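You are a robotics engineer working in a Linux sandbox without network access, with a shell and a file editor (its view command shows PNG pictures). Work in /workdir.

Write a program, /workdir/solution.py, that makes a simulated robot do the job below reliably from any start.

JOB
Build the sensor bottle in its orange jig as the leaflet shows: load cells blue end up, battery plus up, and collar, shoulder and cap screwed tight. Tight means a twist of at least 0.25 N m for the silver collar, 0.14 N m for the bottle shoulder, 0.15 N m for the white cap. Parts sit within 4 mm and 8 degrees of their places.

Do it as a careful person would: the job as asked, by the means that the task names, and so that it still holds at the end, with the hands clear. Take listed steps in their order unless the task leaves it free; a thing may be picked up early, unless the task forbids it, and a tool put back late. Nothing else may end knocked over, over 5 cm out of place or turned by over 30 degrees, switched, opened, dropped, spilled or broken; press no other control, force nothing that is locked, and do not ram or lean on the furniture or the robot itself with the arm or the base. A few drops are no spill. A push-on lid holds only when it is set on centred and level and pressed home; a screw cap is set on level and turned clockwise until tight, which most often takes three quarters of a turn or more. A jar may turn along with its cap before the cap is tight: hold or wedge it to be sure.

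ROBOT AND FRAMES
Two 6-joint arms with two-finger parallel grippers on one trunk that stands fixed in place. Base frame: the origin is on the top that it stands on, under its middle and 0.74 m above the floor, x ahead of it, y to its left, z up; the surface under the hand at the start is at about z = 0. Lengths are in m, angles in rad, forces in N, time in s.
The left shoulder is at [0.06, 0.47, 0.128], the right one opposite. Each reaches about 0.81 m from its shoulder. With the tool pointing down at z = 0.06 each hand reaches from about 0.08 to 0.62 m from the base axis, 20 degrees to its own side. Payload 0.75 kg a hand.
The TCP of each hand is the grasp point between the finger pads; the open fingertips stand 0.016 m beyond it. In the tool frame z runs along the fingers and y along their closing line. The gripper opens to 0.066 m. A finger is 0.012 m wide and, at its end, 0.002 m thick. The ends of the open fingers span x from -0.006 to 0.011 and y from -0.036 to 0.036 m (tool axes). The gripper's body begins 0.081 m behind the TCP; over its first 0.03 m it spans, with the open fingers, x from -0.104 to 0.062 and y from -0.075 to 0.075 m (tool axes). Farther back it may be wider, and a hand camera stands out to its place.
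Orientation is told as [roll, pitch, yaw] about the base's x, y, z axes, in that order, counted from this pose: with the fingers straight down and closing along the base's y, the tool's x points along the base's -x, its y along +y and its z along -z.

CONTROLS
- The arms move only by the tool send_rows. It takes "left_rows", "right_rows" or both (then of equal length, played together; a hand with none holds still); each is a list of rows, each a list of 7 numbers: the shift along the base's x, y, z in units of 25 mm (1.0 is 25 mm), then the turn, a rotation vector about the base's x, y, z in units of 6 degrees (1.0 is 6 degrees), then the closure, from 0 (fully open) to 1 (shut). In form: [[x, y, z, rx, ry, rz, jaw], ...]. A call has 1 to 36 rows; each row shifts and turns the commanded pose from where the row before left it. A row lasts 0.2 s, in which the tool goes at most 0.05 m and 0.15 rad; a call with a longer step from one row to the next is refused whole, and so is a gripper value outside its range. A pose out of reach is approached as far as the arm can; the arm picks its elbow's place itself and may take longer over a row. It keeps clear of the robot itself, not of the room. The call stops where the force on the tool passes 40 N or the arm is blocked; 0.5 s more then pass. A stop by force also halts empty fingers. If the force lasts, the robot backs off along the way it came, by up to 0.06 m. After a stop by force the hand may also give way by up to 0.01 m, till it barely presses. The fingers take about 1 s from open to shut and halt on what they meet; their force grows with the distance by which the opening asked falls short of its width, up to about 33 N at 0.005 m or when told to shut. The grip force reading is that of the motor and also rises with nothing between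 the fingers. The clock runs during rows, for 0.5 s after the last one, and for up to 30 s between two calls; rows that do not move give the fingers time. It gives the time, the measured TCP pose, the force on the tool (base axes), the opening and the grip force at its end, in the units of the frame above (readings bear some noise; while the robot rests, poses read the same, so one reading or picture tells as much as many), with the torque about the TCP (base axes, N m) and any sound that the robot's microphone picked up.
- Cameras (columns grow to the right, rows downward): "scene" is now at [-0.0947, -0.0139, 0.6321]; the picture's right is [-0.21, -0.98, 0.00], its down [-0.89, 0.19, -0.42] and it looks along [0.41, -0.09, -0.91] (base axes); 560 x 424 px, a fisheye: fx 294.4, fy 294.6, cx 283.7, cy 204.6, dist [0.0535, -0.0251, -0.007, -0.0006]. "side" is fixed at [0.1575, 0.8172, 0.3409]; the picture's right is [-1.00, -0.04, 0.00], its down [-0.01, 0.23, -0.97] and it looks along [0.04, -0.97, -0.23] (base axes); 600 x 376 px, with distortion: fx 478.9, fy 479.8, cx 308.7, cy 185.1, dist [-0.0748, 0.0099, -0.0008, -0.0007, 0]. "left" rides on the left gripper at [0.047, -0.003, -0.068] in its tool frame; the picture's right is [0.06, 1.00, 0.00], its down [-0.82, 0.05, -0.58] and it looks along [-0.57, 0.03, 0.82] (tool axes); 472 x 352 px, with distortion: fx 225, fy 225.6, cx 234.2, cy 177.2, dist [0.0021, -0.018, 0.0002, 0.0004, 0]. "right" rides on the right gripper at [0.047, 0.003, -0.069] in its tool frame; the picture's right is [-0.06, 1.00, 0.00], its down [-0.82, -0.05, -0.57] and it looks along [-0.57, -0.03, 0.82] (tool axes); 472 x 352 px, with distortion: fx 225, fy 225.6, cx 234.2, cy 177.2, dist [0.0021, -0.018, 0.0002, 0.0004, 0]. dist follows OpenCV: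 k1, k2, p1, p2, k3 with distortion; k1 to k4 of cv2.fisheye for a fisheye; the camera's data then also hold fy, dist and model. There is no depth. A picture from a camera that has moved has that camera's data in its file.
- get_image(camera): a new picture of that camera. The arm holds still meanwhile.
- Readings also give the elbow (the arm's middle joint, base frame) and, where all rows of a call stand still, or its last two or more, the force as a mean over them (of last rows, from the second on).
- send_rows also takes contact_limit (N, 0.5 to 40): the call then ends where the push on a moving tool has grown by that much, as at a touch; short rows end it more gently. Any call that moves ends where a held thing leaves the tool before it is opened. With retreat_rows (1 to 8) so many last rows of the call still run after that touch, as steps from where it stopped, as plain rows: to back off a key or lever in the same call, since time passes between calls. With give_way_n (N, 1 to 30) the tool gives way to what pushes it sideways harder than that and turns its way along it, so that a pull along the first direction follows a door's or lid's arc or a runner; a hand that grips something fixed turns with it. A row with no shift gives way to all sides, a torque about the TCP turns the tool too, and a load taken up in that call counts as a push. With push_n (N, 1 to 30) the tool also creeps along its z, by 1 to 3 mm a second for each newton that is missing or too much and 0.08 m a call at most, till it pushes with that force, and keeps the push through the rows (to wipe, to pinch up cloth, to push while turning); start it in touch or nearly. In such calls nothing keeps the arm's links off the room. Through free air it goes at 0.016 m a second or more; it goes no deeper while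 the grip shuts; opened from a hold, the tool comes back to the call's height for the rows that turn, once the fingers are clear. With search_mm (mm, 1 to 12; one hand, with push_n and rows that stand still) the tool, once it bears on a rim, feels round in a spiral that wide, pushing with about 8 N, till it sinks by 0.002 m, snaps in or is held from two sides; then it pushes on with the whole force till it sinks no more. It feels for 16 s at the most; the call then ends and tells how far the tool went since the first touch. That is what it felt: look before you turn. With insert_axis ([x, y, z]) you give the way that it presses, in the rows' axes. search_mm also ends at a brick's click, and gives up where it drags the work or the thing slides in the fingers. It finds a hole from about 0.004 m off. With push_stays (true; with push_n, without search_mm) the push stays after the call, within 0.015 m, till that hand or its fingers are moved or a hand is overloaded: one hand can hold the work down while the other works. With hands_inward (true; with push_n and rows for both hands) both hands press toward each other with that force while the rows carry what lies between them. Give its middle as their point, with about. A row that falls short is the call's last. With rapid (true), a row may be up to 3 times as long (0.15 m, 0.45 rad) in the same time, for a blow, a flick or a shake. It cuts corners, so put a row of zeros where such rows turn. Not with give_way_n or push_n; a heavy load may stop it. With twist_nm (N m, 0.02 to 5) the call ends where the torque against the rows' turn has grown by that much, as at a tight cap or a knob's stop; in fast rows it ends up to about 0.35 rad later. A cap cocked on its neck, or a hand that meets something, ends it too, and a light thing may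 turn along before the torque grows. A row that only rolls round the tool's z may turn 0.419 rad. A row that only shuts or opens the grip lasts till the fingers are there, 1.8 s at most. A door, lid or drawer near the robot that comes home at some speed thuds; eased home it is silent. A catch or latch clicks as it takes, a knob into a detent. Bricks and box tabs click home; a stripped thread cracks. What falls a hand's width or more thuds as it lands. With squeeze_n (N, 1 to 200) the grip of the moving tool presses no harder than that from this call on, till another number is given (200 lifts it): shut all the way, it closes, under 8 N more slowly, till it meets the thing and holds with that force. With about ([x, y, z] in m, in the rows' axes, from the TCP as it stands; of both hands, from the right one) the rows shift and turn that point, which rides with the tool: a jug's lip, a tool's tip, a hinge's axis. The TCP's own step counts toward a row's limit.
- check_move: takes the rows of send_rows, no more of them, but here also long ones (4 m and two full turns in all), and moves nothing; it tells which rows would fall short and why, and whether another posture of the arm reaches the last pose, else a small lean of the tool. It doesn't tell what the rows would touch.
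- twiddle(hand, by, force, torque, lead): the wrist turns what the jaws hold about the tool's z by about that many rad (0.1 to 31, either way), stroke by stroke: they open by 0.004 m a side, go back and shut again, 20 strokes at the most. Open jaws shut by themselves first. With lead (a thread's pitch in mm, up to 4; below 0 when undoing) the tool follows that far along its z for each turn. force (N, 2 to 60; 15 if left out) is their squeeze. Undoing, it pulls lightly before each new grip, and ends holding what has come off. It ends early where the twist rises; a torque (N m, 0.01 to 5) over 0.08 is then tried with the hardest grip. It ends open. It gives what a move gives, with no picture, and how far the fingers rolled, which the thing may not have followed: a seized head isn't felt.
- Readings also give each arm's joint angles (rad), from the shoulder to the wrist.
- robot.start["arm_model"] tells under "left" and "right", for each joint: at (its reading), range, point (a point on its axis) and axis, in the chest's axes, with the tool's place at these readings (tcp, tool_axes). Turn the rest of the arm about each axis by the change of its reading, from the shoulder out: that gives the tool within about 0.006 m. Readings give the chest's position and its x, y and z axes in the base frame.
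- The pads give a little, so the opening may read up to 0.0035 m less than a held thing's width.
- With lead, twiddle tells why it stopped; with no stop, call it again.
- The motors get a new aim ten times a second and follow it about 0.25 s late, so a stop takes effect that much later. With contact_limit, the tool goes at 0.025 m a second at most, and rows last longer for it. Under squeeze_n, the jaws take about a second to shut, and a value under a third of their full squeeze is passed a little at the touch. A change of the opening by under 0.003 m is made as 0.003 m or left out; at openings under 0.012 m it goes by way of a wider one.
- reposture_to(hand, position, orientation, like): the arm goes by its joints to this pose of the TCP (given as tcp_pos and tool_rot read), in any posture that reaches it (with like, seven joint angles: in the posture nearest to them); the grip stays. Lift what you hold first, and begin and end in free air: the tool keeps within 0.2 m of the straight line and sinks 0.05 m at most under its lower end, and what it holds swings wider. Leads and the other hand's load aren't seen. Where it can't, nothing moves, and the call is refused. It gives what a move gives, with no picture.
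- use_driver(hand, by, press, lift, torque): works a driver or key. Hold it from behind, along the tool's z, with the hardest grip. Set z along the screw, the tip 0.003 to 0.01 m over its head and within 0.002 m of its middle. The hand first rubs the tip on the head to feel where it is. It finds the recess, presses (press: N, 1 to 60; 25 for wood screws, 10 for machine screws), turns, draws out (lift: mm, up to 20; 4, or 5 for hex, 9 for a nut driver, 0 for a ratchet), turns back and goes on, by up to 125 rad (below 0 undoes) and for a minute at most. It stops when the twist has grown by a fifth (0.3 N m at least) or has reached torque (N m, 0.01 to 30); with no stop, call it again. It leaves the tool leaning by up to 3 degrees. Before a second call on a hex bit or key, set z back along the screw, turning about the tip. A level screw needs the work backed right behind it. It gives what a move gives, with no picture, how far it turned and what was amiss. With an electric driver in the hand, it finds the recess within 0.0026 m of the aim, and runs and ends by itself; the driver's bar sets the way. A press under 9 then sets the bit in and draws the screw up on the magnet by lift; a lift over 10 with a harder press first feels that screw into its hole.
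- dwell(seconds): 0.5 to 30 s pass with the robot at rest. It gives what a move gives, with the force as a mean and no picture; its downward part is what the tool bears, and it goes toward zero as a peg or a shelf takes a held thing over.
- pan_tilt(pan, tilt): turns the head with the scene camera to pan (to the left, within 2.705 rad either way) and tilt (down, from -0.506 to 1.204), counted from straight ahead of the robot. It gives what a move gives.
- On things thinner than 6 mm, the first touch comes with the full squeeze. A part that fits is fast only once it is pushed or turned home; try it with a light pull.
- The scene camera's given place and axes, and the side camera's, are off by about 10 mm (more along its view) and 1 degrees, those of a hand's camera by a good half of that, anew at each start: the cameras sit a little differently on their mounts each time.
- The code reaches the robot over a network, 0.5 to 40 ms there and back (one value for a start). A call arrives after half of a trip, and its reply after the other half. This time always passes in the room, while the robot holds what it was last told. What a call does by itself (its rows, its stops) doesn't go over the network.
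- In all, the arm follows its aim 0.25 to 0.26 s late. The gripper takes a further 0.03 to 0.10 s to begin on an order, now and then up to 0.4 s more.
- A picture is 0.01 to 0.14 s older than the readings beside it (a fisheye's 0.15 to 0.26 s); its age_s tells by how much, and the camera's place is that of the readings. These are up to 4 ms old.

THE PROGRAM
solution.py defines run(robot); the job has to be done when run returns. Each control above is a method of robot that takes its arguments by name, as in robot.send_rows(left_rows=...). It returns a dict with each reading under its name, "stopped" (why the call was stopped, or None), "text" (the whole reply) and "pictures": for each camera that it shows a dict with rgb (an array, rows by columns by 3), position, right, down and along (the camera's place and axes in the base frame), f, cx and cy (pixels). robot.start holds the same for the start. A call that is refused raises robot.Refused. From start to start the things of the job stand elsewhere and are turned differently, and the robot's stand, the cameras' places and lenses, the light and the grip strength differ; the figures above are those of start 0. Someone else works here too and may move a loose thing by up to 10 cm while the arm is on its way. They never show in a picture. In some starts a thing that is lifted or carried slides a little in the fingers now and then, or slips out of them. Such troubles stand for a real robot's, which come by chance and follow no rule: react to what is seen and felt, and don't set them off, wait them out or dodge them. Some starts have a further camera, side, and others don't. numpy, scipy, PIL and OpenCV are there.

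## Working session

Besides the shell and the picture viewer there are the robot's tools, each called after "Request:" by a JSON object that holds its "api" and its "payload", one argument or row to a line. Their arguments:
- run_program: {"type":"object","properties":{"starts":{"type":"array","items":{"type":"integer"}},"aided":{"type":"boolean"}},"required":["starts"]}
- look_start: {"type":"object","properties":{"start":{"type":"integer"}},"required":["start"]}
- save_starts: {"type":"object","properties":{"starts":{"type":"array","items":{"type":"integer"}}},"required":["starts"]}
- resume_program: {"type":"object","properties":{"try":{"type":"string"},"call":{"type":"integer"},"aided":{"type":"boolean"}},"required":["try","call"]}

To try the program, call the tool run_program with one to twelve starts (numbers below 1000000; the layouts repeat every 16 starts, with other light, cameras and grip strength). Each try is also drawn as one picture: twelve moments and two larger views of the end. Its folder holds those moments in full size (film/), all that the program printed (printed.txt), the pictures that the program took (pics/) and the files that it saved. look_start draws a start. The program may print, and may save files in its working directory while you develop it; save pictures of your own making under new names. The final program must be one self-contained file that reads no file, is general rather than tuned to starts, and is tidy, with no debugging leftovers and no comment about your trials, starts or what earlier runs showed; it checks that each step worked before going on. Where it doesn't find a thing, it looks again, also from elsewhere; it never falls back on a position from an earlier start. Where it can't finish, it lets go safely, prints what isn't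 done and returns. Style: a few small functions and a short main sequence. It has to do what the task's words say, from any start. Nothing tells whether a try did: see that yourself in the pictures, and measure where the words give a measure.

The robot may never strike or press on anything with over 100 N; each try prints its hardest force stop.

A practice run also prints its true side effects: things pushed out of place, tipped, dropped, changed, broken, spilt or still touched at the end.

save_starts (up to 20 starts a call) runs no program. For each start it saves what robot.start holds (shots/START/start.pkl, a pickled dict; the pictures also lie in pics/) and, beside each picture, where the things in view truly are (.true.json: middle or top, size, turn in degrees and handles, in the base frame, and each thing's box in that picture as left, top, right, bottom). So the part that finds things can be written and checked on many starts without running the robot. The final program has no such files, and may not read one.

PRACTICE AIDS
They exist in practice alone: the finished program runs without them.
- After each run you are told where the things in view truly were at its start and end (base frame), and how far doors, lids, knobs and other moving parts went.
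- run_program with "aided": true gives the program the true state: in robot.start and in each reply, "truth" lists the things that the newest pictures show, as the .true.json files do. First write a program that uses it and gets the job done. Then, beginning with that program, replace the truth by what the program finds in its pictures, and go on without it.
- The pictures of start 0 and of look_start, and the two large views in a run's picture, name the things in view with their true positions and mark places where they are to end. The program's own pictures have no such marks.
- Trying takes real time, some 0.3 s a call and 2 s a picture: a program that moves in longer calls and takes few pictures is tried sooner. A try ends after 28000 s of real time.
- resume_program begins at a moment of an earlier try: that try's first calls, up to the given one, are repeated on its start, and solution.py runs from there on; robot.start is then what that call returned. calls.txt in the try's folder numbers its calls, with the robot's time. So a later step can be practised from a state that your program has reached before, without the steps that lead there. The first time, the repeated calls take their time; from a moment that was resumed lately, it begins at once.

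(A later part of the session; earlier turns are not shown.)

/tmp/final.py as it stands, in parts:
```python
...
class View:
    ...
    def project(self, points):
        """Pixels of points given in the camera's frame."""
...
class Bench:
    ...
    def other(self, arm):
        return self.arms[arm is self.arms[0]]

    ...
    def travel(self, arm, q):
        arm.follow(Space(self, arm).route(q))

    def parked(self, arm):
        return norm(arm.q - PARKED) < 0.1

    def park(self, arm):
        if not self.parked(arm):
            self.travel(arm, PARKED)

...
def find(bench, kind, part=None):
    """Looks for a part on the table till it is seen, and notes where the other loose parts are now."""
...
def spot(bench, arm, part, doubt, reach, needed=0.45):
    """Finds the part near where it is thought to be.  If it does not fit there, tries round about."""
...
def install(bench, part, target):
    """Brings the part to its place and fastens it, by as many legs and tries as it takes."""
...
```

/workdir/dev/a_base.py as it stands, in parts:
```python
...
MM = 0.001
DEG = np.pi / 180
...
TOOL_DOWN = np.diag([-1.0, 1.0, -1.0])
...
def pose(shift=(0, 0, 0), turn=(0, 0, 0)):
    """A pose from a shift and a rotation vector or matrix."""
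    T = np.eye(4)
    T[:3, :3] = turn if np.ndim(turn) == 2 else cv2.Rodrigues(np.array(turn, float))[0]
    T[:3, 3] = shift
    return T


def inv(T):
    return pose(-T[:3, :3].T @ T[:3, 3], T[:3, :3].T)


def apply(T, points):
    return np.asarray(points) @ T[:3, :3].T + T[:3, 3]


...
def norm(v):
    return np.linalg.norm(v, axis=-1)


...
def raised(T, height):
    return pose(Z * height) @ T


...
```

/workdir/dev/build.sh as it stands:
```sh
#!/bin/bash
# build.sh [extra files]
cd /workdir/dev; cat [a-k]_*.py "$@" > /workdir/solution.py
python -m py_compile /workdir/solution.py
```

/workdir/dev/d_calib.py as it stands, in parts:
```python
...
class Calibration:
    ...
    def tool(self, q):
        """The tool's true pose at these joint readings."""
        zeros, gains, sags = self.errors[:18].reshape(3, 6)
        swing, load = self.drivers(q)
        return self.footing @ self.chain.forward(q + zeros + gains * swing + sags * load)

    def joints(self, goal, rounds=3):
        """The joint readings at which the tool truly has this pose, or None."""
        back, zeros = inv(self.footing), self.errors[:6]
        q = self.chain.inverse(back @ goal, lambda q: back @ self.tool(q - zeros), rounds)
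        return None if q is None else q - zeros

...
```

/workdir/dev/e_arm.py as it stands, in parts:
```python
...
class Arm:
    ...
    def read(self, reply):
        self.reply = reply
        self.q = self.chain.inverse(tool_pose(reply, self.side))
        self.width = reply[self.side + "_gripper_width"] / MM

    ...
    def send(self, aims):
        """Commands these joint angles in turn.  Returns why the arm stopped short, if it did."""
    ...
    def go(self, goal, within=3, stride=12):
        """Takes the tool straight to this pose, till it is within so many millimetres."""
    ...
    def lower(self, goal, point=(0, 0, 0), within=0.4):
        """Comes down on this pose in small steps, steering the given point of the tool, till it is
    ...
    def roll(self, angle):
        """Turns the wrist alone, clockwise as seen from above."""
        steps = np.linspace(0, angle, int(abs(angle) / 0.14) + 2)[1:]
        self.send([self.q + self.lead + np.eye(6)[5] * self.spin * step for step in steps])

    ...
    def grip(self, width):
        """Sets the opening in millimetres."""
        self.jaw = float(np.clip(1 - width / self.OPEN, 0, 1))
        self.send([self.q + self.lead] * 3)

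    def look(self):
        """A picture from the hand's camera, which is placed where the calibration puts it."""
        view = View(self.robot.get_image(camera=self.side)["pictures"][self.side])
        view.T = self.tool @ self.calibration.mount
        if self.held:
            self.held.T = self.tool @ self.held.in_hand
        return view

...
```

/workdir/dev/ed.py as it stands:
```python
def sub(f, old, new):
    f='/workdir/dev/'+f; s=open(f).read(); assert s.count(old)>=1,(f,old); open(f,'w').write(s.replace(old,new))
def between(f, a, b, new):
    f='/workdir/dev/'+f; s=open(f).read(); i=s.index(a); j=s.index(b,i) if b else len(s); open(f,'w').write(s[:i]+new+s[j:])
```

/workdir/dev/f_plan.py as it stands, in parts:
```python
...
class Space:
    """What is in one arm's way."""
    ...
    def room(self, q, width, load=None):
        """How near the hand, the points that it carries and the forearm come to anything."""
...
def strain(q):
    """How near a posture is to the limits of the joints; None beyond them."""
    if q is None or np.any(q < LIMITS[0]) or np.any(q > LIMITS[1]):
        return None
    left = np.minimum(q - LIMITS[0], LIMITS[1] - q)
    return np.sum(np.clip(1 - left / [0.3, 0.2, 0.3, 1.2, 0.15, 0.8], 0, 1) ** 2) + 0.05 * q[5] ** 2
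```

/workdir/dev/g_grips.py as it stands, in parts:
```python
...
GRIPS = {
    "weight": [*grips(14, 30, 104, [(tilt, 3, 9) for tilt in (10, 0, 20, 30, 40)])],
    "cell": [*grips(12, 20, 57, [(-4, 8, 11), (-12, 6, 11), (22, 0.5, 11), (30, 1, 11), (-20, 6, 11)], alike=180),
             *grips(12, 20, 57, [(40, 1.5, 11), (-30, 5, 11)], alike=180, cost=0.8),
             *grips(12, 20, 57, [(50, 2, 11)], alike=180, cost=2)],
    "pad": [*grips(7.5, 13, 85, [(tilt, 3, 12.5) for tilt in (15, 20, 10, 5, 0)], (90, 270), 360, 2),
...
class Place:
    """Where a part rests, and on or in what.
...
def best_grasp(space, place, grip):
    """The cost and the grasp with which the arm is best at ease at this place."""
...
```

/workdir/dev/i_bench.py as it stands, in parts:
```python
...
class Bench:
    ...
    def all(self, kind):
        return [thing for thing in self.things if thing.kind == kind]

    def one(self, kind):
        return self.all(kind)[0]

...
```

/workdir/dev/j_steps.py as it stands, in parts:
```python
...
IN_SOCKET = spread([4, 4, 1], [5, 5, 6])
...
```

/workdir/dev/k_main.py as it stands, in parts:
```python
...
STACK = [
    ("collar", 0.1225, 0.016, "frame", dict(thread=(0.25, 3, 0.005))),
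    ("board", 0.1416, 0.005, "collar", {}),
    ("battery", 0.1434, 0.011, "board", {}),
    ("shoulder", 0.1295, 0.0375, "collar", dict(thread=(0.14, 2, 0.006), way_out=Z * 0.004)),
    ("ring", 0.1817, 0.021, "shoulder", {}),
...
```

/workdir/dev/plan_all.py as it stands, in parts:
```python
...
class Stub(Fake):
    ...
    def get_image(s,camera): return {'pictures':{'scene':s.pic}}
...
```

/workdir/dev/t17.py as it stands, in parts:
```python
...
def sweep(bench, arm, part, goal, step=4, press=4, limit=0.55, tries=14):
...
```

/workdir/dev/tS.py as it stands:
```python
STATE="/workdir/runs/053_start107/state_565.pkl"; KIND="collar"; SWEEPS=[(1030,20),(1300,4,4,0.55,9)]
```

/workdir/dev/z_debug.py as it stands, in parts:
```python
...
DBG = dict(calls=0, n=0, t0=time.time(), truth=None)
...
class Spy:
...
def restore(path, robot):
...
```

```bash
cd /workdir/runs; for r in 048* 049* 053* 057*; do echo -n "$r "; grep -h "TIGHT collar" $r/log.txt | cut -c1-110; grep -h "stroke collar" -A1 $r/log.txt | tr -d '\n' | sed 's/  */ /g' | grep -o "stroke collar \[[^]]*\]" | tail -1 | cut -c14-200; done
```

```text
048_start36  794 TIGHT collar turns 3.31 [([0.305, -0.07, 0.132], -149.0, 0)] [([0.305, -0.07, 0.066], -91.0, 0)]
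 [11 10 14 10 15 11 13 15 11 13 12 16 11 13 25 20 28 32 27 33 42 39 15 18 15 19 17 11 13 24 21 23 21 21 23 27 23 36 45 56]
048_start44 1198 TIGHT collar turns 3.08 [([0.255, 0.03, 0.132], -179.0, 0)] [([0.255, 0.03, 0.066], -91.0, 0)]
 [16 15 6 13 12 10 13 13 12 11 11 9 14 14 20 24 6 49 36 62]
048_start50  752 TIGHT collar turns 3.35 [([0.255, 0.08, 0.132], 11.0, 0)] [([0.255, 0.08, 0.066], -91.0, 0)]
 [ 8 10 13 12 10 8 12 14 14 9 14 15 11 15 15 35 20 32 39 40 38 39 40 22 15 17 13 22 20 22 20 13 21 19 13 18 73]
048_start73  732 TIGHT collar turns 3.04 [([0.205, -0.02, 0.132], 178.0, 0)] [([0.205, -0.02, 0.066], -91.0, 0)]
 [13 11 15 12 17 14 13 17 17 16 15 19 17 12 13 23 33 41 53 63]
049_start74 049_start75  760 TIGHT collar turns 3.04 [([0.255, -0.02, 0.132], 71.0, 0)] [([0.255, -0.02, 0.066], -91.0, 0)]
 [15 11 12 10 12 11 11 13 13 12 15 12 9 13 24 31 44 55 70]
049_start76  761 TIGHT collar turns 3.04 [([0.255, 0.03, 0.132], -162.0, 0)] [([0.255, 0.03, 0.066], -91.0, 0)]
 [ 7 10 12 11 11 12 7 15 14 7 12 13 7 14 23 31 43 25 63]
049_start77  737 TIGHT collar turns 3.39 [([0.255, -0.02, 0.133], 71.0, 0)] [([0.255, -0.02, 0.066], -91.0, 0)]
 [14 15 17 12 12 17 18 14 14 15 13 11 13 12 13 16 13 14 15 14 13 13 16 16 12 16 13 45 52 60]
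049_start78  741 TIGHT collar turns 3.05 [([0.155, -0.02, 0.132], -136.0, 0)] [([0.155, -0.02, 0.066], -91.0, 0)]
 [12 12 12 13 11 9 11 13 12 12 11 15 13 12 17 22 36 34 60]
049_start79  785 TIGHT collar turns 3.10 [([0.205, 0.03, 0.132], -7.0, 0)] [([0.205, 0.03, 0.066], -91.0, 0)]
 [12 16 10 14 15 13 13 14 12 16 11 14 11 15 15 11 28 37 45 52 60]
049_start80  730 TIGHT collar turns 3.07 [([0.255, -0.02, 0.132], 59.0, 0)] [([0.255, -0.02, 0.066], -90.0, 0)]
 [12 12 14 8 10 12 10 12 13 16 11 13 12 10 24 20 30 40 45 54]
049_start81  722 TIGHT collar turns 3.15 [([0.255, -0.02, 0.132], 118.0, 0)] [([0.255, -0.02, 0.066], -91.0, 0)]
 [17 16 15 17 15 16 15 14 12 18 16 14 12 13 13 18 17 18 41 29 25 22 71]
049_start82  763 TIGHT collar turns 3.08 [([0.255, 0.08, 0.132], 10.0, 0)] [([0.255, 0.08, 0.066], -91.0, 0)]
 [13 13 10 17 12 16 13 15 12 17 14 12 11 17 22 19 53 41 56 57]
049_start83  839 TIGHT collar turns 3.34 [([0.305, -0.12, 0.132], 10.0, 0)] [([0.305, -0.12, 0.066], -91.0, 0)]
 [13 10 14 14 15 13 14 12 19 17 13 11 14 9 11 19 16 28 29 29 33 24 14 16 25 19 21 15 18 25 29 21 25 18 28 21 74]
049_start84  804 TIGHT collar turns 3.33 [([0.305, -0.07, 0.132], -142.0, 0)] [([0.305, -0.07, 0.066], -91.0, 0)]
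 [17 14 11 13 10 11 18 15 12 12 11 9 10 8 9 17 21 26 24 30 38 34 34 22 14 14 18 13 19 17 15 19 14 17 14 21 21 18 17 70]
049_start85  789 TIGHT collar turns 3.36 [([0.255, -0.07, 0.132], -73.0, 0)] [([0.255, -0.07, 0.066], -91.0, 0)]
 [ 9 12 11 9 15 13 14 13 11 11 12 17 11 12 13 15 30 23 18 17 16 12 10 14 18 23 21 14 19 19 14 18 68]
053_start106  715 TIGHT collar turns 3.04 [([0.305, 0.03, 0.132], 159.0, 0)] [([0.305, 0.03, 0.066], -91.0, 0)]
 [14 10 10 17 15 16 13 15 13 14 14 13 15 13 32 45 64]
053_start107  814 TIGHT collar turns 3.05 [([0.255, -0.02, 0.132], 74.0, 0)] [([0.255, -0.02, 0.066], -90.0, 0)]
 [13 10 13 10 11 14 10 9 10 12 12 11 13 15 15 33 45 55]
057_start83 grep: 057_start83/log.txt: No such file or directory
grep: 057_start83/log.txt: No such file or directory
```

```bash
cd /workdir/dev; cat > t19.py <<'E'

TRUE = {}
def state(arm, kind):
    arm.robot.get_image(camera=arm.side)
    T = DBG["truth"] or []
    T = T["things"] if isinstance(T, dict) else T
    t = [t for t in T if kind in t["name"]][0]
    y = t["yaw"]
    last, total = TRUE.get(kind, (y, 0))
    total += (last - y + 100) % 360 - 100
    TRUE[kind] = y, total
    return int(total), round(t["centre"][2] * 1000), [round(z * 1000) for z in t["foot_top_z"]], t["tilt"], y

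def turn_stroke(arm, needed):
    part = arm.held
    print("stroke", state(arm, part.kind))
    arm.send([arm.lead + arm.joints(raised(arm.tool, -4 * MM))])
    out = []
    while arm.spin * (arm.q[5] + arm.lead[5]) < 2.75:
        before = arm.q[5]
        arm.roll(16 * DEG if TRUE[part.kind][1] < FINE else 5 * DEG)
        tw = arm.twist
        part.turns += arm.spin * (arm.q[5] - before) / (2 * np.pi)
        s = state(arm, part.kind)
        out.append("%d:%d/%d" % (s[0], s[1] - 130, tw * 100))
        if tw > 0.5: break
    print(*out)
    return tw > 0.5

def run(robot):
    robot = Spy(robot)
    bench = restore(STATE, robot)
    frame = bench.one("frame")
    kind, height, depth, holder, extras = [s for s in STACK if s[0] == KIND][0]
    part = find(bench, kind, *bench.all(kind))
    install(bench, part, Place(raised(frame.T, height), depth, bench.one(holder), **extras))
E
echo 'STATE="/workdir/runs/053_start107/state_565.pkl"; KIND="collar"; FINE=1030' > tS.py; ./build.sh z_debug.py t19.py tS.py
```

```text
(no output)
```

Request:
{"api": "resume_program", "payload": {
  "try": "053_start107",
  "call": 565,
  "aided": true
}}

```text
start 107: the program ran to its end; ended at 879 s after 288 calls; force stops 0; side effects: none; picture: runs/071_start107/film.png
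truly, at the start (base frame, m): load cell middle [0.225, 0.277, 0.038], turned 0.0 degrees; black grip pad middle [0.281, 0.277, 0.051], turned 180.0 degrees; load cell middle [0.225, 0.222, 0.038], turned 0.0 degrees; black grip pad middle [0.281, 0.222, 0.051], turned 180.0 degrees; load cell middle [0.225, 0.167, 0.038], turned 0.0 degrees; black grip pad middle [0.281, 0.167, 0.051], turned 180.0 degrees; load cell middle [0.225, 0.112, 0.038], turned 0.0 degrees; black grip pad middle [0.281, 0.112, 0.051], turned 180.0 degrees; brass weight middle [0.32, -0.125, 0.062], turned -90.0 degrees; purple sensor board middle [0.329, -0.352, 0.007], turned -30.0 degrees; yellow battery middle [0.419, -0.192, 0.011], turned -85.0 degrees; teal light ring middle [0.308, -0.27, 0.005], turned 10.0 degrees; silver collar middle [0.389, -0.056, 0.015], turned -80.0 degrees; bottle shoulder middle [0.154, -0.055, 0.025], turned 12.0 degrees; white cap middle [0.233, -0.416, 0.009], turned -82.0 degrees; bottle frame middle [0.255, -0.02, 0.066], turned -90.0 degrees
truly, at the end (base frame, m): black grip pad middle [0.281, -0.021, 0.072], turned -1.0 degrees; load cell middle [0.271, -0.02, 0.058], turned -1.0 degrees; black grip pad middle [0.256, 0.006, 0.072], turned 89.0 degrees; black grip pad middle [0.229, -0.019, 0.072], turned 179.0 degrees; load cell middle [0.255, -0.037, 0.058], turned 89.0 degrees; black grip pad middle [0.255, -0.046, 0.072], turned -91.0 degrees; brass weight middle [0.255, -0.02, 0.082], turned -78.0 degrees; purple sensor board middle [0.329, -0.352, 0.007], turned -30.0 degrees; yellow battery middle [0.419, -0.192, 0.011], turned -85.0 degrees; teal light ring middle [0.308, -0.27, 0.005], turned 10.0 degrees; silver collar middle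 [0.255, -0.02, 0.131], turned -79.0 degrees; bottle shoulder middle [0.154, -0.055, 0.025], turned 12.0 degrees; white cap middle [0.233, -0.416, 0.009], turned -82.0 degrees; bottle frame middle [0.255, -0.02, 0.066], turned -91.0 degrees; bottle leaflet middle [0.552, -0.069, 0.133], turned -90.0 degrees; parts bin middle [0.56, 0.51, 0.063], turned -87.0 degrees
truly, parts that move: oscilloscope scale knob turns from 0 (shut) to 270 (open) degrees: 0 at the start, 0 to 0 on the way, 0 at the end; oscilloscope time knob turns from 0 (shut) to 270 (open) degrees: 0 at the start, 0 to 0 on the way, 0 at the end; oscilloscope level knob turns from 0 (shut) to 270 (open) degrees: 0 at the start, 0 to 0 on the way, 0 at the end
stroke (0, 138, [123, 152], 0, -65.0)
15:7/12 31:7/8 47:7/12 63:7/17 79:7/15 94:7/9 110:7/12 126:7/17 142:7/13 158:7/10 174:7/11 190:7/11 206:7/14 221:7/14 235:7/11 251:7/13 267:6/13 283:6/12 299:6/13 315:6/11
stroke (315, 136, [121, 150], 0, -20.0)
330:6/9 346:6/10 362:6/13 378:6/10 394:5/12 410:5/7 426:5/12 442:5/12 458:5/13 474:5/10 490:5/9 506:5/10 522:5/13 538:5/11 554:5/13 570:5/14 586:5/9 602:4/10 618:4/9 634:4/11
stroke (633, 134, [119, 149], 0, 22.0)
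649:4/10 665:4/12 681:4/7 697:4/15 713:4/12 729:4/12 746:4/12 762:4/8 778:4/10 794:3/9 810:3/11 826:3/13 842:3/12 858:3/9 874:3/14 890:3/13 906:3/11 923:3/10 939:3/12 955:2/10
stroke (954, 132, [118, 147], 0, 61.0)
969:2/9 985:2/8 1001:2/14 1017:2/11 1033:2/11 1038:2/13 1043:2/11 1048:2/13 1053:2/11 1058:2/11 1063:2/14 1068:2/13 1073:2/14 1078:2/12 1083:2/19 1085:2/30 1086:2/19 1090:2/43 1094:2/62
```

```bash
cd /workdir/dev; echo 'STATE="/workdir/runs/053_start107/state_511.pkl"; KIND="collar"; FINE=1030' > tS.py; ./build.sh z_debug.py t19.py tS.py
```

```text
(no output)
```

Request:
{"api": "resume_program", "payload": {
  "try": "053_start107",
  "call": 511,
  "aided": true
}}

```text
start 107: the program ran to its end; ended at 861 s after 316 calls; force stops 0; side effects: none; picture: runs/072_start107/film.png
truly, at the start (base frame, m): load cell middle [0.225, 0.277, 0.038], turned 0.0 degrees; black grip pad middle [0.281, 0.277, 0.051], turned 180.0 degrees; load cell middle [0.225, 0.222, 0.038], turned 0.0 degrees; black grip pad middle [0.281, 0.222, 0.051], turned 180.0 degrees; load cell middle [0.225, 0.167, 0.038], turned 0.0 degrees; black grip pad middle [0.281, 0.167, 0.051], turned 180.0 degrees; load cell middle [0.225, 0.112, 0.038], turned 0.0 degrees; black grip pad middle [0.281, 0.112, 0.051], turned 180.0 degrees; brass weight middle [0.32, -0.125, 0.062], turned -90.0 degrees; purple sensor board middle [0.329, -0.352, 0.007], turned -30.0 degrees; yellow battery middle [0.419, -0.192, 0.011], turned -85.0 degrees; teal light ring middle [0.308, -0.27, 0.005], turned 10.0 degrees; silver collar middle [0.389, -0.056, 0.015], turned -80.0 degrees; bottle shoulder middle [0.154, -0.055, 0.025], turned 12.0 degrees; white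 cap middle [0.233, -0.416, 0.009], turned -82.0 degrees; bottle frame middle [0.255, -0.02, 0.066], turned -90.0 degrees
truly, at the end (base frame, m): load cell middle [0.239, -0.02, 0.058], turned 179.0 degrees; black grip pad middle [0.281, -0.021, 0.072], turned -1.0 degrees; load cell middle [0.271, -0.02, 0.058], turned -1.0 degrees; black grip pad middle [0.255, 0.006, 0.072], turned 89.0 degrees; black grip pad middle [0.281, 0.167, 0.051], turned 180.0 degrees; load cell middle [0.255, -0.037, 0.058], turned 89.0 degrees; black grip pad middle [0.255, -0.046, 0.072], turned -91.0 degrees; brass weight middle [0.255, -0.02, 0.082], turned -79.0 degrees; purple sensor board middle [0.329, -0.352, 0.007], turned -30.0 degrees; yellow battery middle [0.419, -0.192, 0.011], turned -85.0 degrees; teal light ring middle [0.308, -0.27, 0.005], turned 10.0 degrees; silver collar middle [0.255, -0.02, 0.131], turned -77.0 degrees; bottle shoulder middle [0.154, -0.055, 0.025], turned 12.0 degrees; white cap middle [0.233, -0.416, 0.009], turned -82.0 degrees; bottle frame middle [0.255, -0.02, 0.066], turned -91.0 degrees; bottle leaflet middle [0.552, -0.069, 0.133], turned -90.0 degrees
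truly, parts that move: oscilloscope scale knob turns from 0 (shut) to 270 (open) degrees: 0 at the start, 0 to 0 on the way, 0 at the end
stroke (0, 138, [123, 152], 0, -61.0)
15:7/12 30:7/7 46:7/11 62:7/11 78:7/11 94:7/12 110:7/9 126:7/12 143:7/14 158:7/11 174:7/13 191:7/13 206:7/11 222:6/16 238:6/8 254:6/11 270:6/11 286:6/10 302:6/13 318:6/10
stroke (318, 136, [121, 150], 0, -19.0)
334:6/16 349:6/11 366:6/10 382:6/8 398:5/10 414:5/10 429:5/11 446:5/9 461:5/13 477:5/10 494:5/12 509:5/14 525:5/12 541:5/12 557:5/11 573:5/9 589:5/15 605:5/11 621:5/13 637:4/15
stroke (637, 134, [119, 148], 0, 22.0)
653:4/14 669:4/8 685:4/12 701:4/13 717:4/13 733:4/11 749:4/11 765:4/15 781:4/14 798:4/14 814:4/13 830:4/12 846:4/12 862:3/15 878:3/12 894:3/11 910:3/12 926:3/8 942:2/12 958:2/13
stroke (958, 132, [118, 147], 0, 61.0)
973:2/13 989:2/12 1005:2/12 1021:2/10 1037:2/12 1042:2/11 1047:2/14 1052:2/12 1057:2/9 1062:2/6 1067:2/14 1072:2/11 1077:2/13 1082:2/16 1087:2/10 1092:2/22 1094:2/27 1094:2/40 1096:2/60
```

```bash
cd /workdir/runs; cat 067*/printed.txt | cut -c1-1500; echo; cat 064*/printed.txt | cut -c1-900; cd ../dev; echo 'STATE="/workdir/runs/053_start107/state_565.pkl"; KIND="collar"; SWEEPS=[(1070,20),(1300,5,4,0.55,7),(1040,4,4,0.7,10),(1300,5,4,0.55,6)]' > tS.py; ./build.sh z_debug.py t17.py tS.py
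```

```text
Traceback (most recent call last):
  File "solution.py", line 1818, in run
    part = find(bench, kind, *bench.all(kind))
  File "solution.py", line 1292, in find
    T = search(view, [thing for thing in bench.things if thing not in (part, other)], other.kind)
  File "solution.py", line 1151, in search
    for score, T in candidates(view, known, faces, *LOOKS[kind]):
                    ~~~~~~~~~~^^^^^^^^^^^^^^^^^^^^^^^^^^^^^^^^^^
  File "solution.py", line 1107, in candidates
    scores = np.array([np.prod([score(stuff, rest) for stuff in stuffs], 0) ** (1 / len(stuffs)) for rest in rests])
                                ~~~~~^^^^^^^^^^^^^
  File "solution.py", line 1101, in score
    return np.maximum(sum(np.roll(layer(stuff, level), (-x, -y), (0, 1)) for x, y, level in cells), 0) / len(cells)
                      ~~~^^^^^^^^^^^^^^^^^^^^^^^^^^^^^^^^^^^^^^^^^^^^^^^^^^^^^^^^^^^^^^^^^^^^^^^^^
  File "solution.py", line 1101, in <genexpr>
    return np.maximum(sum(np.roll(layer(stuff, level), (-x, -y), (0, 1)) for x, y, level in cells), 0) / len(cells)
                                  ~~~~~^^^^^^^^^^^^^^
  File "solution.py", line 1094, in layer
    pixels = np.float32(view.project(apply(inv(view.T), PLAN + Z * level * 2 * PITCH)))
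                                                        ~~~~~^~~~~~~~~~~~~~~~~~~~~~~
ValueError: setting an array element with a sequence. The requested array has an inhomogeneous shape after 1 dimensions. The detected shape was (5,) + inhomogeneous part.

stroke 11/79 8/159 9/238 11/318
stroke 318 13/397 8/477 11/556 12/636
stroke 635 6/678 8/681 7/684 6/687 7/690 11/693 8/696 11/699 4/702 10/705 11/708 11/711 13/714 9/717 18/721 28/723 42/726 41/727 37/727 32/727 28/727 19/727 28/727 45/727
undo 727 -32/725 -33/722 -37/719 -31/716 -28/712 -24/710 -21/707 -20/704 -19/701 -14/697 -11/695 -11/691 -10/689 -14/685 -8/683 -13/679 -10/676 -11/673
turn 0 9/676 11/678 9/681 10/684 6/688 10/690 8/694 12/696 16/699 22/703 19/705 17/708 26/711 28/714 31/717 20/717 23/717 27/719 31/721 34/724 33/727 47/727 after 727 [(0.198, 0.19, 0.207)]
undo 727 -18/725 -34/722 -36/719 -33/716 -28/713 -27/710 -23/707 -21/704 -12/701 -15/698 -7/695 -9/692 -11/689 -12/686 -9/683 -12/680 -11/677 -9/674
turn 1 10/676 8/679 9/682 9/685 8/688 12/691 12/694 11/697 14/700 18/703 21/706 17/708 23/711 28/714 28/717 32/720 32/721 23/721 15/721 27/722 31/723 31/726 43/727 45/728 after 728 [(0.198, 0.19, 0.207)]
undo 728 -6/725 -28/725 -16/725 -27/725 -34/723 -35/720 -31/717 -28/714 -27/711 -24/708 -20/705 -19/702 -18/699 -9/696 -9/693 -6/690 -12/687 -11/684
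turn 2 8/686 9/689 13/692 10/695 10/698 18/701 19/704 22/707 22/710 25/713 27/715 33/719 33/721 36/724 40/727 48/728 after 727 [(0.198, 0.19, 0.207)]
```

Request:
{"api": "resume_program", "payload": {
  "try": "053_start107",
  "call": 565,
  "aided": true
}}

```text
start 107: the program ran to its end; ended at 1215 s after 766 calls; force stops 0; side effects: none; picture: runs/073_start107/film.png
truly, at the start (base frame, m): load cell middle [0.225, 0.277, 0.038], turned 0.0 degrees; black grip pad middle [0.281, 0.277, 0.051], turned 180.0 degrees; load cell middle [0.225, 0.222, 0.038], turned 0.0 degrees; black grip pad middle [0.281, 0.222, 0.051], turned 180.0 degrees; load cell middle [0.225, 0.167, 0.038], turned 0.0 degrees; black grip pad middle [0.281, 0.167, 0.051], turned 180.0 degrees; load cell middle [0.225, 0.112, 0.038], turned 0.0 degrees; black grip pad middle [0.281, 0.112, 0.051], turned 180.0 degrees; brass weight middle [0.32, -0.125, 0.062], turned -90.0 degrees; purple sensor board middle [0.329, -0.352, 0.007], turned -30.0 degrees; yellow battery middle [0.419, -0.192, 0.011], turned -85.0 degrees; teal light ring middle [0.308, -0.27, 0.005], turned 10.0 degrees; silver collar middle [0.389, -0.056, 0.015], turned -80.0 degrees; bottle shoulder middle [0.154, -0.055, 0.025], turned 12.0 degrees; white cap middle [0.233, -0.416, 0.009], turned -82.0 degrees; bottle frame middle [0.255, -0.02, 0.066], turned -90.0 degrees
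truly, at the end (base frame, m): black grip pad middle [0.281, -0.021, 0.072], turned -2.0 degrees; load cell middle [0.272, -0.021, 0.058], turned -1.0 degrees; black grip pad middle [0.256, 0.005, 0.072], turned 88.0 degrees; black grip pad middle [0.229, -0.02, 0.072], turned 179.0 degrees; load cell middle [0.255, -0.037, 0.058], turned 89.0 degrees; black grip pad middle [0.255, -0.046, 0.072], turned -91.0 degrees; brass weight middle [0.255, -0.02, 0.082], turned -80.0 degrees; purple sensor board middle [0.329, -0.352, 0.007], turned -30.0 degrees; yellow battery middle [0.419, -0.192, 0.011], turned -85.0 degrees; teal light ring middle [0.308, -0.27, 0.005], turned 10.0 degrees; silver collar middle [0.255, -0.02, 0.131], turned -174.0 degrees; bottle shoulder middle [0.154, -0.055, 0.025], turned 12.0 degrees; white cap middle [0.233, -0.416, 0.009], turned -82.0 degrees; bottle frame middle [0.255, -0.02, 0.066], turned -91.0 degrees; bottle leaflet middle [0.552, -0.069, 0.133], turned -90.0 degrees; parts bin middle [0.56, 0.51, 0.063], turned -87.0 degrees
truly, parts that move: oscilloscope scale knob turns from 0 (shut) to 270 (open) degrees: 0 at the start, 0 to 0 on the way, 0 at the end; oscilloscope time knob turns from 0 (shut) to 270 (open) degrees: 0 at the start, 0 to 0 on the way, 0 at the end; oscilloscope level knob turns from 0 (shut) to 270 (open) degrees: 0 at the start, 0 to 0 on the way, 0 at the end
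to 1070 press 4 : 12/976 14/995 13/1016 12/1036 10/1056 10/1076 | [(0.132, 0.116, 0.148)]
to 1300 press 4 : 11/1081 19/1086 24/1091 22/1096 19/1100 35/1102 21/1104 26/1105 40/1106 59/1108 | 35/1108 19/1111 16/1111 80/1111 | 11/1115 10/1120 14/1125 10/1130 17/1135 15/1140 12/1145 20/1150 18/1155 28/1159 19/1164 31/1167 26/1167 37/1168 68/1171 | 20/1175 19/1180 19/1185 17/1190 28/1192 18/1192 64/1192 | 68/1192 | 41/1192 28/1192 15/1192 57/1192 | 9/1192 49/1192 61/1192 | [(0.131, 0.116, 0.145)]
to 1040 press 4 : 48/1190 68/1189 72/1189 | 17/1186 22/1182 21/1177 24/1174 19/1170 23/1166 17/1162 11/1157 17/1154 17/1149 32/1145 22/1141 21/1138 24/1133 17/1129 18/1125 17/1121 15/1117 17/1113 13/1109 36/1106 56/1105 47/1105 40/1105 30/1105 19/1105 24/1104 64/1103 56/1103 53/1103 28/1100 22/1099 28/1098 30/1096 25/1093 22/1089 19/1084 16/1081 12/1076 13/1072 14/1069 11/1064 14/1061 17/1057 8/1053 12/1049 13/1044 14/1040 | [(0.132, 0.117, 0.148)]
to 1300 press 4 : 11/1045 13/1050 13/1055 10/1060 10/1065 10/1070 11/1075 12/1079 13/1083 14/1087 24/1091 30/1095 16/1099 52/1103 50/1106 61/1106 | 19/1108 28/1111 12/1113 14/1115 8/1119 16/1124 14/1129 40/1133 14/1137 32/1142 54/1146 67/1147 | 40/1151 50/1152 41/1152 12/1153 16/1154 51/1154 66/1154 | 31/1158 50/1158 35/1158 18/1158 39/1158 64/1158 | 18/1161 18/1166 18/1172 24/1176 49/1181 39/1182 28/1182 25/1182 56/1185 | 19/1188 11/1190 46/1190 62/1190 | [(0.131, 0.116, 0.145)]
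```

```bash
cd /workdir; ls pics surveys | head -30; ls runs/073*/pics | tail -3; cat dev/crop.py; cat dev/i_bench.py | sed -n 1,110p
```

```text
pics:

surveys:
0.pkl
1.pkl
10.pkl
11.pkl
12.pkl
13.pkl
14.pkl
15.pkl
2.pkl
3.pkl
4.pkl
5.pkl
6.pkl
7.pkl
8.pkl
9.pkl
989_right.png
999_right.json
999_right.png
import sys,cv2,numpy as np
# crop.py out cols scale file:x0,y0,x1,y1 ...   (grid ticks in source pixel coords, no rotation)
out,cols,sc=sys.argv[1],int(sys.argv[2]),float(sys.argv[3])
ims=[]
for a in sys.argv[4:]:
    f,b=a.split(':'); x0,y0,x1,y1=map(int,b.split(','))
    im=cv2.imread(f)[y0:y1,x0:x1]
    im=(255*(im/255.)**0.7).astype(np.uint8)
    im=cv2.resize(im,None,fx=sc,fy=sc,interpolation=cv2.INTER_CUBIC)
    for x in range(-(-x0//20)*20,x1,20):
        X=int((x-x0+.5)*sc); cv2.line(im,(X,0),(X,6),(0,255,255)); cv2.putText(im,str(x),(X-10,17),0,0.35,(0,255,255),1)
    for y in range(-(-y0//20)*20,y1,20):
        Y=int((y-y0+.5)*sc); cv2.line(im,(0,Y),(6,Y),(0,255,255)); cv2.putText(im,str(y),(8,Y+4),0,0.35,(0,255,255),1)
    ims.append(im)
H=max(i.shape[0] for i in ims);W=max(i.shape[1] for i in ims)
rows=-(-len(ims)//cols)
M=np.zeros((rows*H,cols*W,3),np.uint8)
for k,i in enumerate(ims): M[k//cols*H:k//cols*H+i.shape[0],k%cols*W:k%cols*W+i.shape[1]]=i
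cv2.imwrite(out,M)


# ---------------------------------------------------------------- the bench

class Bench:
    """The arms and everything that is known to be on the table."""

    def __init__(self, robot):
        self.robot, self.slots, self.sockets = robot, {}, {kind: [] for kind in SOCKETS}
        self.arms = [Arm(robot, side) for side in ("left", "right")]
        self.things = [Thing("foot", pose(arm.chain.shoulder * [1, 1, 0])) for arm in self.arms]
        self.things.append(Thing("mast", pose()))

    def other(self, arm):
        return self.arms[arm is self.arms[0]]

    def all(self, kind):
        return [thing for thing in self.things if thing.kind == kind]

    def one(self, kind):
        return self.all(kind)[0]

    def add(self, kind, T):
        """Notes a thing that has been found, and what it holds."""
        thing = Thing(kind, T, Place(T))
        self.things += [thing] + [Thing("frame", T)] * (kind == "jig")
        for part in CONTENTS.get(kind, []):
            for socket in SOCKETS[part]:
                place = Place(T @ socket, 0.019 if part == "weight" else 0.013, thing, drop=0.003)
                self.sockets[part].append(place)
                self.things.append(Thing(part, place.T @ pose(turn=Y * 3 * DEG * (part == "pad")), place))
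        return thing

    def free(self, places):
        return [place for place in places if all(thing.place is not place for thing in self.things)]

    def travel(self, arm, q):
        arm.follow(Space(self, arm).route(q))

    def parked(self, arm):
        return norm(arm.q - PARKED) < 0.1

    def park(self, arm):
        if not self.parked(arm):
            self.travel(arm, PARKED)

    def see(self, arm, view, doubts, reach):
        """Fits the given things, whose poses have these covariances, to a picture from this arm."""
        to_camera, bodies = inv(view.T), {}
        turn = both(to_camera[:3, :3])
        for thing in self.things:
            if thing in doubts:
                bodies[thing] = Body(thing.mesh, to_camera @ thing.T, turn @ doubts[thing] @ turn.T)
            elif thing.kind not in FURNITURE and any(norm((thing.T - other.T)[:2, 3]) < 0.16 for other in doubts):
                bodies[thing] = Body(thing.mesh, to_camera @ thing.T)
        fit(view, [*bodies.values(), arm.fingers], reach)
        return bodies


PARKED = np.array([0.0, -0.35, 1.75, 0, 1.7, 0])
FURNITURE = ("foot", "mast", "leaflet", "scope", "bin")
LOOSE = ("shoulder", "board", "battery", "ring", "collar", "cap")


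def viewpoints(bench, arm, target, count):
    """Postures, as unlike each other as can be, from which the hand's camera sees this point."""
    space, found = Space(bench, arm), []
    for yaw in range(0, 360, 20):
        for tilt, distance in ((0, 0.24), (20, 0.25), (40, 0.28), (55, 0.32)):
            R = pose(turn=Z * yaw * DEG) @ pose(turn=-Y * tilt * DEG) @ pose(turn=TOOL_DOWN)
            sight = arm.told_mount[:3, 3] + distance * unit(np.array([-0.3, 0, 1]))
            q = arm.calibration.joints(pose(target) @ R @ pose(-sight), 2)
            if strain(q) is not None and strain(q) < 1 and space.room(q, arm.OPEN) > 0.029:
                found.append((q, tilt))
    if not found:
        return []
    chosen = [min(found, key=lambda entry: strain(entry[0]) + entry[1] / 100)[0]]
    while len(chosen) < min(count, len(found)):
        chosen.append(max(found, key=lambda entry: min(norm(entry[0] - q) for q in chosen) - entry[1] / 100)[0])
    return chosen


def overview(bench, pan):
    """A picture from the head.  The arms' feet in it tell where the camera truly is."""
    bench.robot.pan_tilt(pan=pan, tilt=1.2)
    bench.robot.dwell(seconds=0.5)
    view = View(bench.robot.get_image(camera="scene")["pictures"]["scene"])
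    feet = Mesh([face for foot in bench.all("foot") for face in placed(FOOT, pose(foot.T[:3, 3] / MM))])
    told, A = inv(view.T), lever_arm(inv(view.T)[:3, 3])
    guesses = [pose(Z * depth * MM, Z * roll * DEG) @ told for depth in range(-40, 41, 20) for roll in (-1.5, 0, 1.5)]
    body = best_fit(view, feet, guesses, A @ spread(10, 1) @ A.T, 15)
    note("overview", view, [body], gap(view.T, inv(body.T)))
    if body.match > 0.55:
        view.T = inv(body.T)
    return view


def look_round(bench, middles=()):
    """Pictures of the table: from the head, and then from the hands round about these points."""
    for arm in bench.arms:
        bench.park(arm)
    for pan in (-0.3, 0.2, -0.8):
        yield overview(bench, pan)
    for arm in bench.arms:
        yield arm.look()
    for middle, arm in product(middles, bench.arms):
        for q in viewpoints(bench, arm, middle, 3):
            bench.travel(arm, q)
            yield arm.look()
        bench.park(arm)
```

```bash
cd /workdir/dev; python - <<'E'
s=open('t17.py').read()
s=s[:s.index('def run(robot)')]
s+='''
def side_view(bench, arm, tag, z=0.117):
    bench.park(bench.other(arm))
    target = raised(bench.one("frame").T, z)[:3, 3]
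    space, found = Space(bench, arm), []
    for yaw in range(0, 360, 10):
        for tilt in (55, 52):
            R = pose(turn=Z * yaw * DEG) @ pose(turn=-Y * tilt * DEG) @ pose(turn=TOOL_DOWN)
            sight = (arm.told_mount @ [0, 0, 0.125, 1])[:3]
            q = arm.calibration.joints(pose(target) @ R @ pose(-sight), 2)
            if strain(q) is not None and space.room(q, arm.width) > 0.008:
                found.append((strain(q), yaw, q))
    _, yaw, q = min(found, key=lambda e: e[0])
    bench.travel(arm, q)
    view = arm.look()
    u = view.project(apply(inv(view.T), target[None]))[0].astype(int)
    im = (255 * (np.clip(view.rgb, 0, 255) / 255) ** 0.6).astype(np.uint8)[..., ::-1]
    cv2.imwrite("side_%s.png" % tag, cv2.resize(im[max(u[1] - 70, 0):u[1] + 70, max(u[0] - 80, 0):u[0] + 80], None, fx=4, fy=4, interpolation=cv2.INTER_CUBIC))
    T = DBG["truth"]; T = T["things"] if isinstance(T, dict) else T
    print(tag, [(t["name"][-4:], t["tilt"], [round(z * 1000) for z in t["foot_top_z"]]) for t in T if t["centre"][2] > 0.055 and norm(np.array(t["centre"][:2]) - target[:2]) < 0.04])

def press(bench, part):
    options = [(best_grasp(Space(bench, arm), part.place, grip), arm) for arm in bench.arms for grip in GRIPS["pad"][:10]]
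    (cost, grasp), arm = min(options, key=lambda o: o[0][0])
    bench.park(bench.other(arm))
    arm.grip(0)
    bench.travel(arm, arm.joints(raised(part.T, 0.03) @ grasp))
    spot(bench, arm, part, IN_SOCKET, 6)
    h = arm.lower(part.T @ grasp)
    out = ["touch %.1f" % (h / MM)]
    for k in range(5):
        arm.send([arm.lead + arm.joints(raised(arm.tool, -5 * MM))])
        out.append("%.1f/%.0fN" % ((arm.tool[2, 3] - (part.T @ grasp)[2, 3]) / MM, arm.reply[arm.side + "_force"][2]))
        if arm.reply[arm.side + "_force"][2] > 28: break
    print(*out)
    arm.lead = np.zeros(6)
    arm.go(raised(part.T, 0.04) @ grasp, 4)

def run(robot):
    robot = Spy(robot)
    bench = restore(STATE, robot)
    frame = bench.one("frame")
    side_view(bench, bench.arms[0], "a")
    for part in bench.all("pad"):
        press(bench, part)
    side_view(bench, bench.arms[0], "b")
    kind, height, depth, holder, extras = [s for s in STACK if s[0] == KIND][0]
    part = find(bench, kind, *bench.all(kind))
    install(bench, part, Place(raised(frame.T, height), depth, bench.one(holder), **extras))
    arm = [a for a in bench.arms if not bench.parked(a)][0]
    for i, args in enumerate(SWEEPS):
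        sweep(bench, arm, part, *args)
        side_view(bench, bench.other(arm), "c%d" % i)
        bench.park(bench.other(arm))
'''
open('t20.py','w').write(s)
E
echo 'STATE="/workdir/runs/053_start107/state_565.pkl"; KIND="collar"; SWEEPS=[(1030,20),(1090,4,4,0.55,2),(1125,4,4,0.55,4),(1200,6,4,0.55,4)]' > tS.py; ./build.sh z_debug.py t20.py tS.py
```

```text
(no output)
```

Request:
{"api": "resume_program", "payload": {
  "try": "053_start107",
  "call": 565,
  "aided": true
}}

```text
start 107: the program crashed; ended at 647 s after 0 calls; force stops 0; side effects: none; picture: runs/074_start107/film.png
truly, at the start (base frame, m): load cell middle [0.225, 0.277, 0.038], turned 0.0 degrees; black grip pad middle [0.281, 0.277, 0.051], turned 180.0 degrees; load cell middle [0.225, 0.222, 0.038], turned 0.0 degrees; black grip pad middle [0.281, 0.222, 0.051], turned 180.0 degrees; load cell middle [0.225, 0.167, 0.038], turned 0.0 degrees; black grip pad middle [0.281, 0.167, 0.051], turned 180.0 degrees; load cell middle [0.225, 0.112, 0.038], turned 0.0 degrees; black grip pad middle [0.281, 0.112, 0.051], turned 180.0 degrees; brass weight middle [0.32, -0.125, 0.062], turned -90.0 degrees; purple sensor board middle [0.329, -0.352, 0.007], turned -30.0 degrees; yellow battery middle [0.419, -0.192, 0.011], turned -85.0 degrees; teal light ring middle [0.308, -0.27, 0.005], turned 10.0 degrees; silver collar middle [0.389, -0.056, 0.015], turned -80.0 degrees; bottle shoulder middle [0.154, -0.055, 0.025], turned 12.0 degrees; white cap middle [0.233, -0.416, 0.009], turned -82.0 degrees; bottle frame middle [0.255, -0.02, 0.066], turned -90.0 degrees
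truly, at the end (base frame, m): black grip pad middle [0.281, -0.02, 0.072], turned 0.0 degrees; load cell middle [0.272, -0.02, 0.058], turned -1.0 degrees; black grip pad middle [0.255, 0.006, 0.072], turned 89.0 degrees; black grip pad middle [0.229, -0.02, 0.072], turned 180.0 degrees; load cell middle [0.255, -0.036, 0.058], turned 90.0 degrees; black grip pad middle [0.255, -0.045, 0.072], turned -90.0 degrees; brass weight middle [0.255, -0.02, 0.082], turned -79.0 degrees; purple sensor board middle [0.329, -0.352, 0.007], turned -30.0 degrees; yellow battery middle [0.419, -0.192, 0.011], turned -85.0 degrees; teal light ring middle [0.308, -0.27, 0.005], turned 10.0 degrees; silver collar middle [0.389, -0.056, 0.015], turned -80.0 degrees; bottle shoulder middle [0.154, -0.055, 0.025], turned 12.0 degrees; white cap middle [0.233, -0.416, 0.009], turned -82.0 degrees; bottle frame middle [0.255, -0.02, 0.066], turned -90.0 degrees; oscilloscope scale knob middle [0.509, -0.545, 0.115], turned to 0.0 degrees (shut 0.0, open 270.0); oscilloscope time knob middle [0.503, -0.586, 0.115], turned to 0.0 degrees (shut 0.0, open 270.0)
truly, parts that move: oscilloscope scale knob turns from 0 (shut) to 270 (open) degrees: 0 at the start, 0 to 0 on the way, 0 at the end; oscilloscope time knob turns from 0 (shut) to 270 (open) degrees: 0 at the start, 0 to 0 on the way, 0 at the end
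Traceback (most recent call last):
  File "solution.py", line 1855, in run
    side_view(bench, bench.arms[0], "a")
    ~~~~~~~~~^^^^^^^^^^^^^^^^^^^^^^^^^^^
  File "solution.py", line 1825, in side_view
    _, yaw, q = min(found, key=lambda e: e[0])
                ~~~^^^^^^^^^^^^^^^^^^^^^^^^^^^
ValueError: min() iterable argument is empty
```

```bash
cd /workdir/dev; mkdir -p /tmp/w; cd /tmp/w; cat > q.py <<'E'
exec(open('/workdir/solution.py').read())
bench = restore(STATE, None)
for arm in bench.arms:
    target = raised(bench.one("frame").T, 0.117)[:3, 3]
    space = Space(bench, arm)
    for tilt in (55, 48, 40):
      for d in (0.125, 0.16):
        found = []
        for yaw in range(0, 360, 15):
            R = pose(turn=Z * yaw * DEG) @ pose(turn=-Y * tilt * DEG) @ pose(turn=TOOL_DOWN)
            sight = (arm.told_mount @ [0, 0, d, 1])[:3]
            T = pose(target) @ R @ pose(-sight)
            q = arm.calibration.joints(T, 2)
            if strain(q) is not None: found.append((yaw, round(strain(q),1), round(space.room(q, arm.width)*1000)))
        print(arm.side, tilt, d, (T @ arm.told_mount)[:3, 2], found)
E
python q.py 2>&1 | sed 's/np.float64//g' | cut -c1-260
```

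```text
left 55 0.125 [ 1.  -0.2  0. ] [(0, (0.2), 0), (15, (0.2), 1), (195, (0.8), 1), (210, (0.2), 0), (225, (0.2), 1), (240, (0.2), 1), (255, (0.2), 1), (270, (0.2), 0), (315, (0.2), 1), (330, (0.2), 1), (345, (0.2), 1)]
left 55 0.16 [ 1.  -0.2  0. ] [(0, (0.2), -6), (15, (0.2), 14), (210, (0.2), 30), (225, (0.2), 30), (240, (0.2), 30), (255, (0.2), 30), (270, (0.3), 30), (315, (0.3), 30), (330, (0.2), 30), (345, (0.2), -4)]
left 48 0.125 [ 1.  -0.2 -0.1] [(0, (0.2), 0), (15, (0.2), 1), (195, (0.4), 1), (210, (0.2), 1), (225, (0.2), 1), (240, (0.2), 1), (255, (0.1), 1), (270, (0.1), 0), (315, (0.1), 1), (330, (0.1), 1), (345, (0.2), 1)]
left 48 0.16 [ 1.  -0.2 -0.1] [(0, (0.2), 11), (15, (0.2), 22), (210, (0.2), 30), (225, (0.2), 30), (240, (0.2), 30), (255, (0.1), 30), (270, (0.1), 30), (315, (0.1), 30), (330, (0.1), 30), (345, (0.2), 9)]
left 40 0.125 [ 0.9 -0.2 -0.3] [(0, (0.1), 1), (15, (0.2), 1), (30, (0.8), 1), (195, (0.2), 1), (210, (0.2), 1), (225, (0.1), 1), (240, (0.1), 1), (255, (0.1), 1), (270, (0.1), 1), (285, (0.0), 1), (300, (0.0), 1), (315, (0.1), 1), (330, (0.1), 1), (345, (0.1)
left 40 0.16 [ 0.9 -0.2 -0.3] [(0, (0.2), 30), (15, (0.2), 30), (210, (0.2), 30), (225, (0.2), 30), (240, (0.1), 30), (255, (0.1), 30), (270, (0.1), 30), (285, (0.0), 30), (300, (0.0), 30), (315, (0.1), 30), (330, (0.1), 30), (345, (0.1), 30)]
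right 55 0.125 [ 1.  -0.3 -0. ] [(0, (0.2), -6), (15, (0.2), -7), (30, (0.2), -5), (45, (0.3), -3), (90, (0.3), 0), (105, (0.2), 1), (120, (0.2), 1), (135, (0.2), 0), (150, (0.2), 1), (165, (0.2), 1), (330, (0.2), -6), (345, (0.2), -7)]
right 55 0.16 [ 1.  -0.3 -0. ] [(0, (0.2), -6), (15, (0.2), -7), (30, (0.2), -1), (45, (0.3), 6), (90, (0.3), 30), (105, (0.2), 30), (120, (0.2), 30), (135, (0.2), 30), (150, (0.2), 30), (165, (0.2), 12), (330, (0.2), -6), (345, (0.2), -6)]
right 48 0.125 [ 0.9 -0.3 -0.1] [(0, (0.2), -6), (15, (0.2), -7), (30, (0.1), -6), (45, (0.1), -3), (90, (0.1), -6), (105, (0.1), 0), (120, (0.2), 1), (135, (0.2), 0), (150, (0.2), 1), (165, (0.2), 1), (330, (0.2), -7), (345, (0.2), -8)]
right 48 0.16 [ 0.9 -0.3 -0.1] [(0, (0.2), -5), (15, (0.2), -6), (30, (0.2), -4), (45, (0.1), -4), (90, (0.1), 12), (105, (0.1), 21), (120, (0.2), 30), (135, (0.2), 30), (150, (0.2), 30), (165, (0.2), 30), (330, (0.2), -7), (345, (0.2), -5)]
right 40 0.125 [ 0.9 -0.3 -0.3] [(0, (0.2), -7), (15, (0.1), -6), (30, (0.1), -5), (45, (0.1), -6), (60, (0.1), -5), (75, (0.1), -6), (90, (0.1), -5), (105, (0.1), 0), (120, (0.1), 1), (135, (0.2), 0), (150, (0.2), 1), (165, (0.2), -4), (180, (0.8), -6), (315,
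right 40 0.16 [ 0.9 -0.3 -0.3] [(0, (0.2), -6), (15, (0.1), -6), (30, (0.1), -7), (45, (0.1), -6), (60, (0.0), -5), (75, (0.0), -4), (90, (0.1), -5), (105, (0.1), 6), (120, (0.1), 21), (135, (0.2), 30), (150, (0.2), 30), (165, (0.2), 27), (330, (0.2), -6), (34
```

```bash
cd /workdir/dev; python - <<'E'
from ed import *
sub('t20.py','[0, 0, 0.125, 1]','[0, 0, 0.142, 1]')
sub('t20.py','for tilt in (55, 52):','for tilt in (55,):')
E
./build.sh z_debug.py t20.py tS.py
```

```text
(no output)
```

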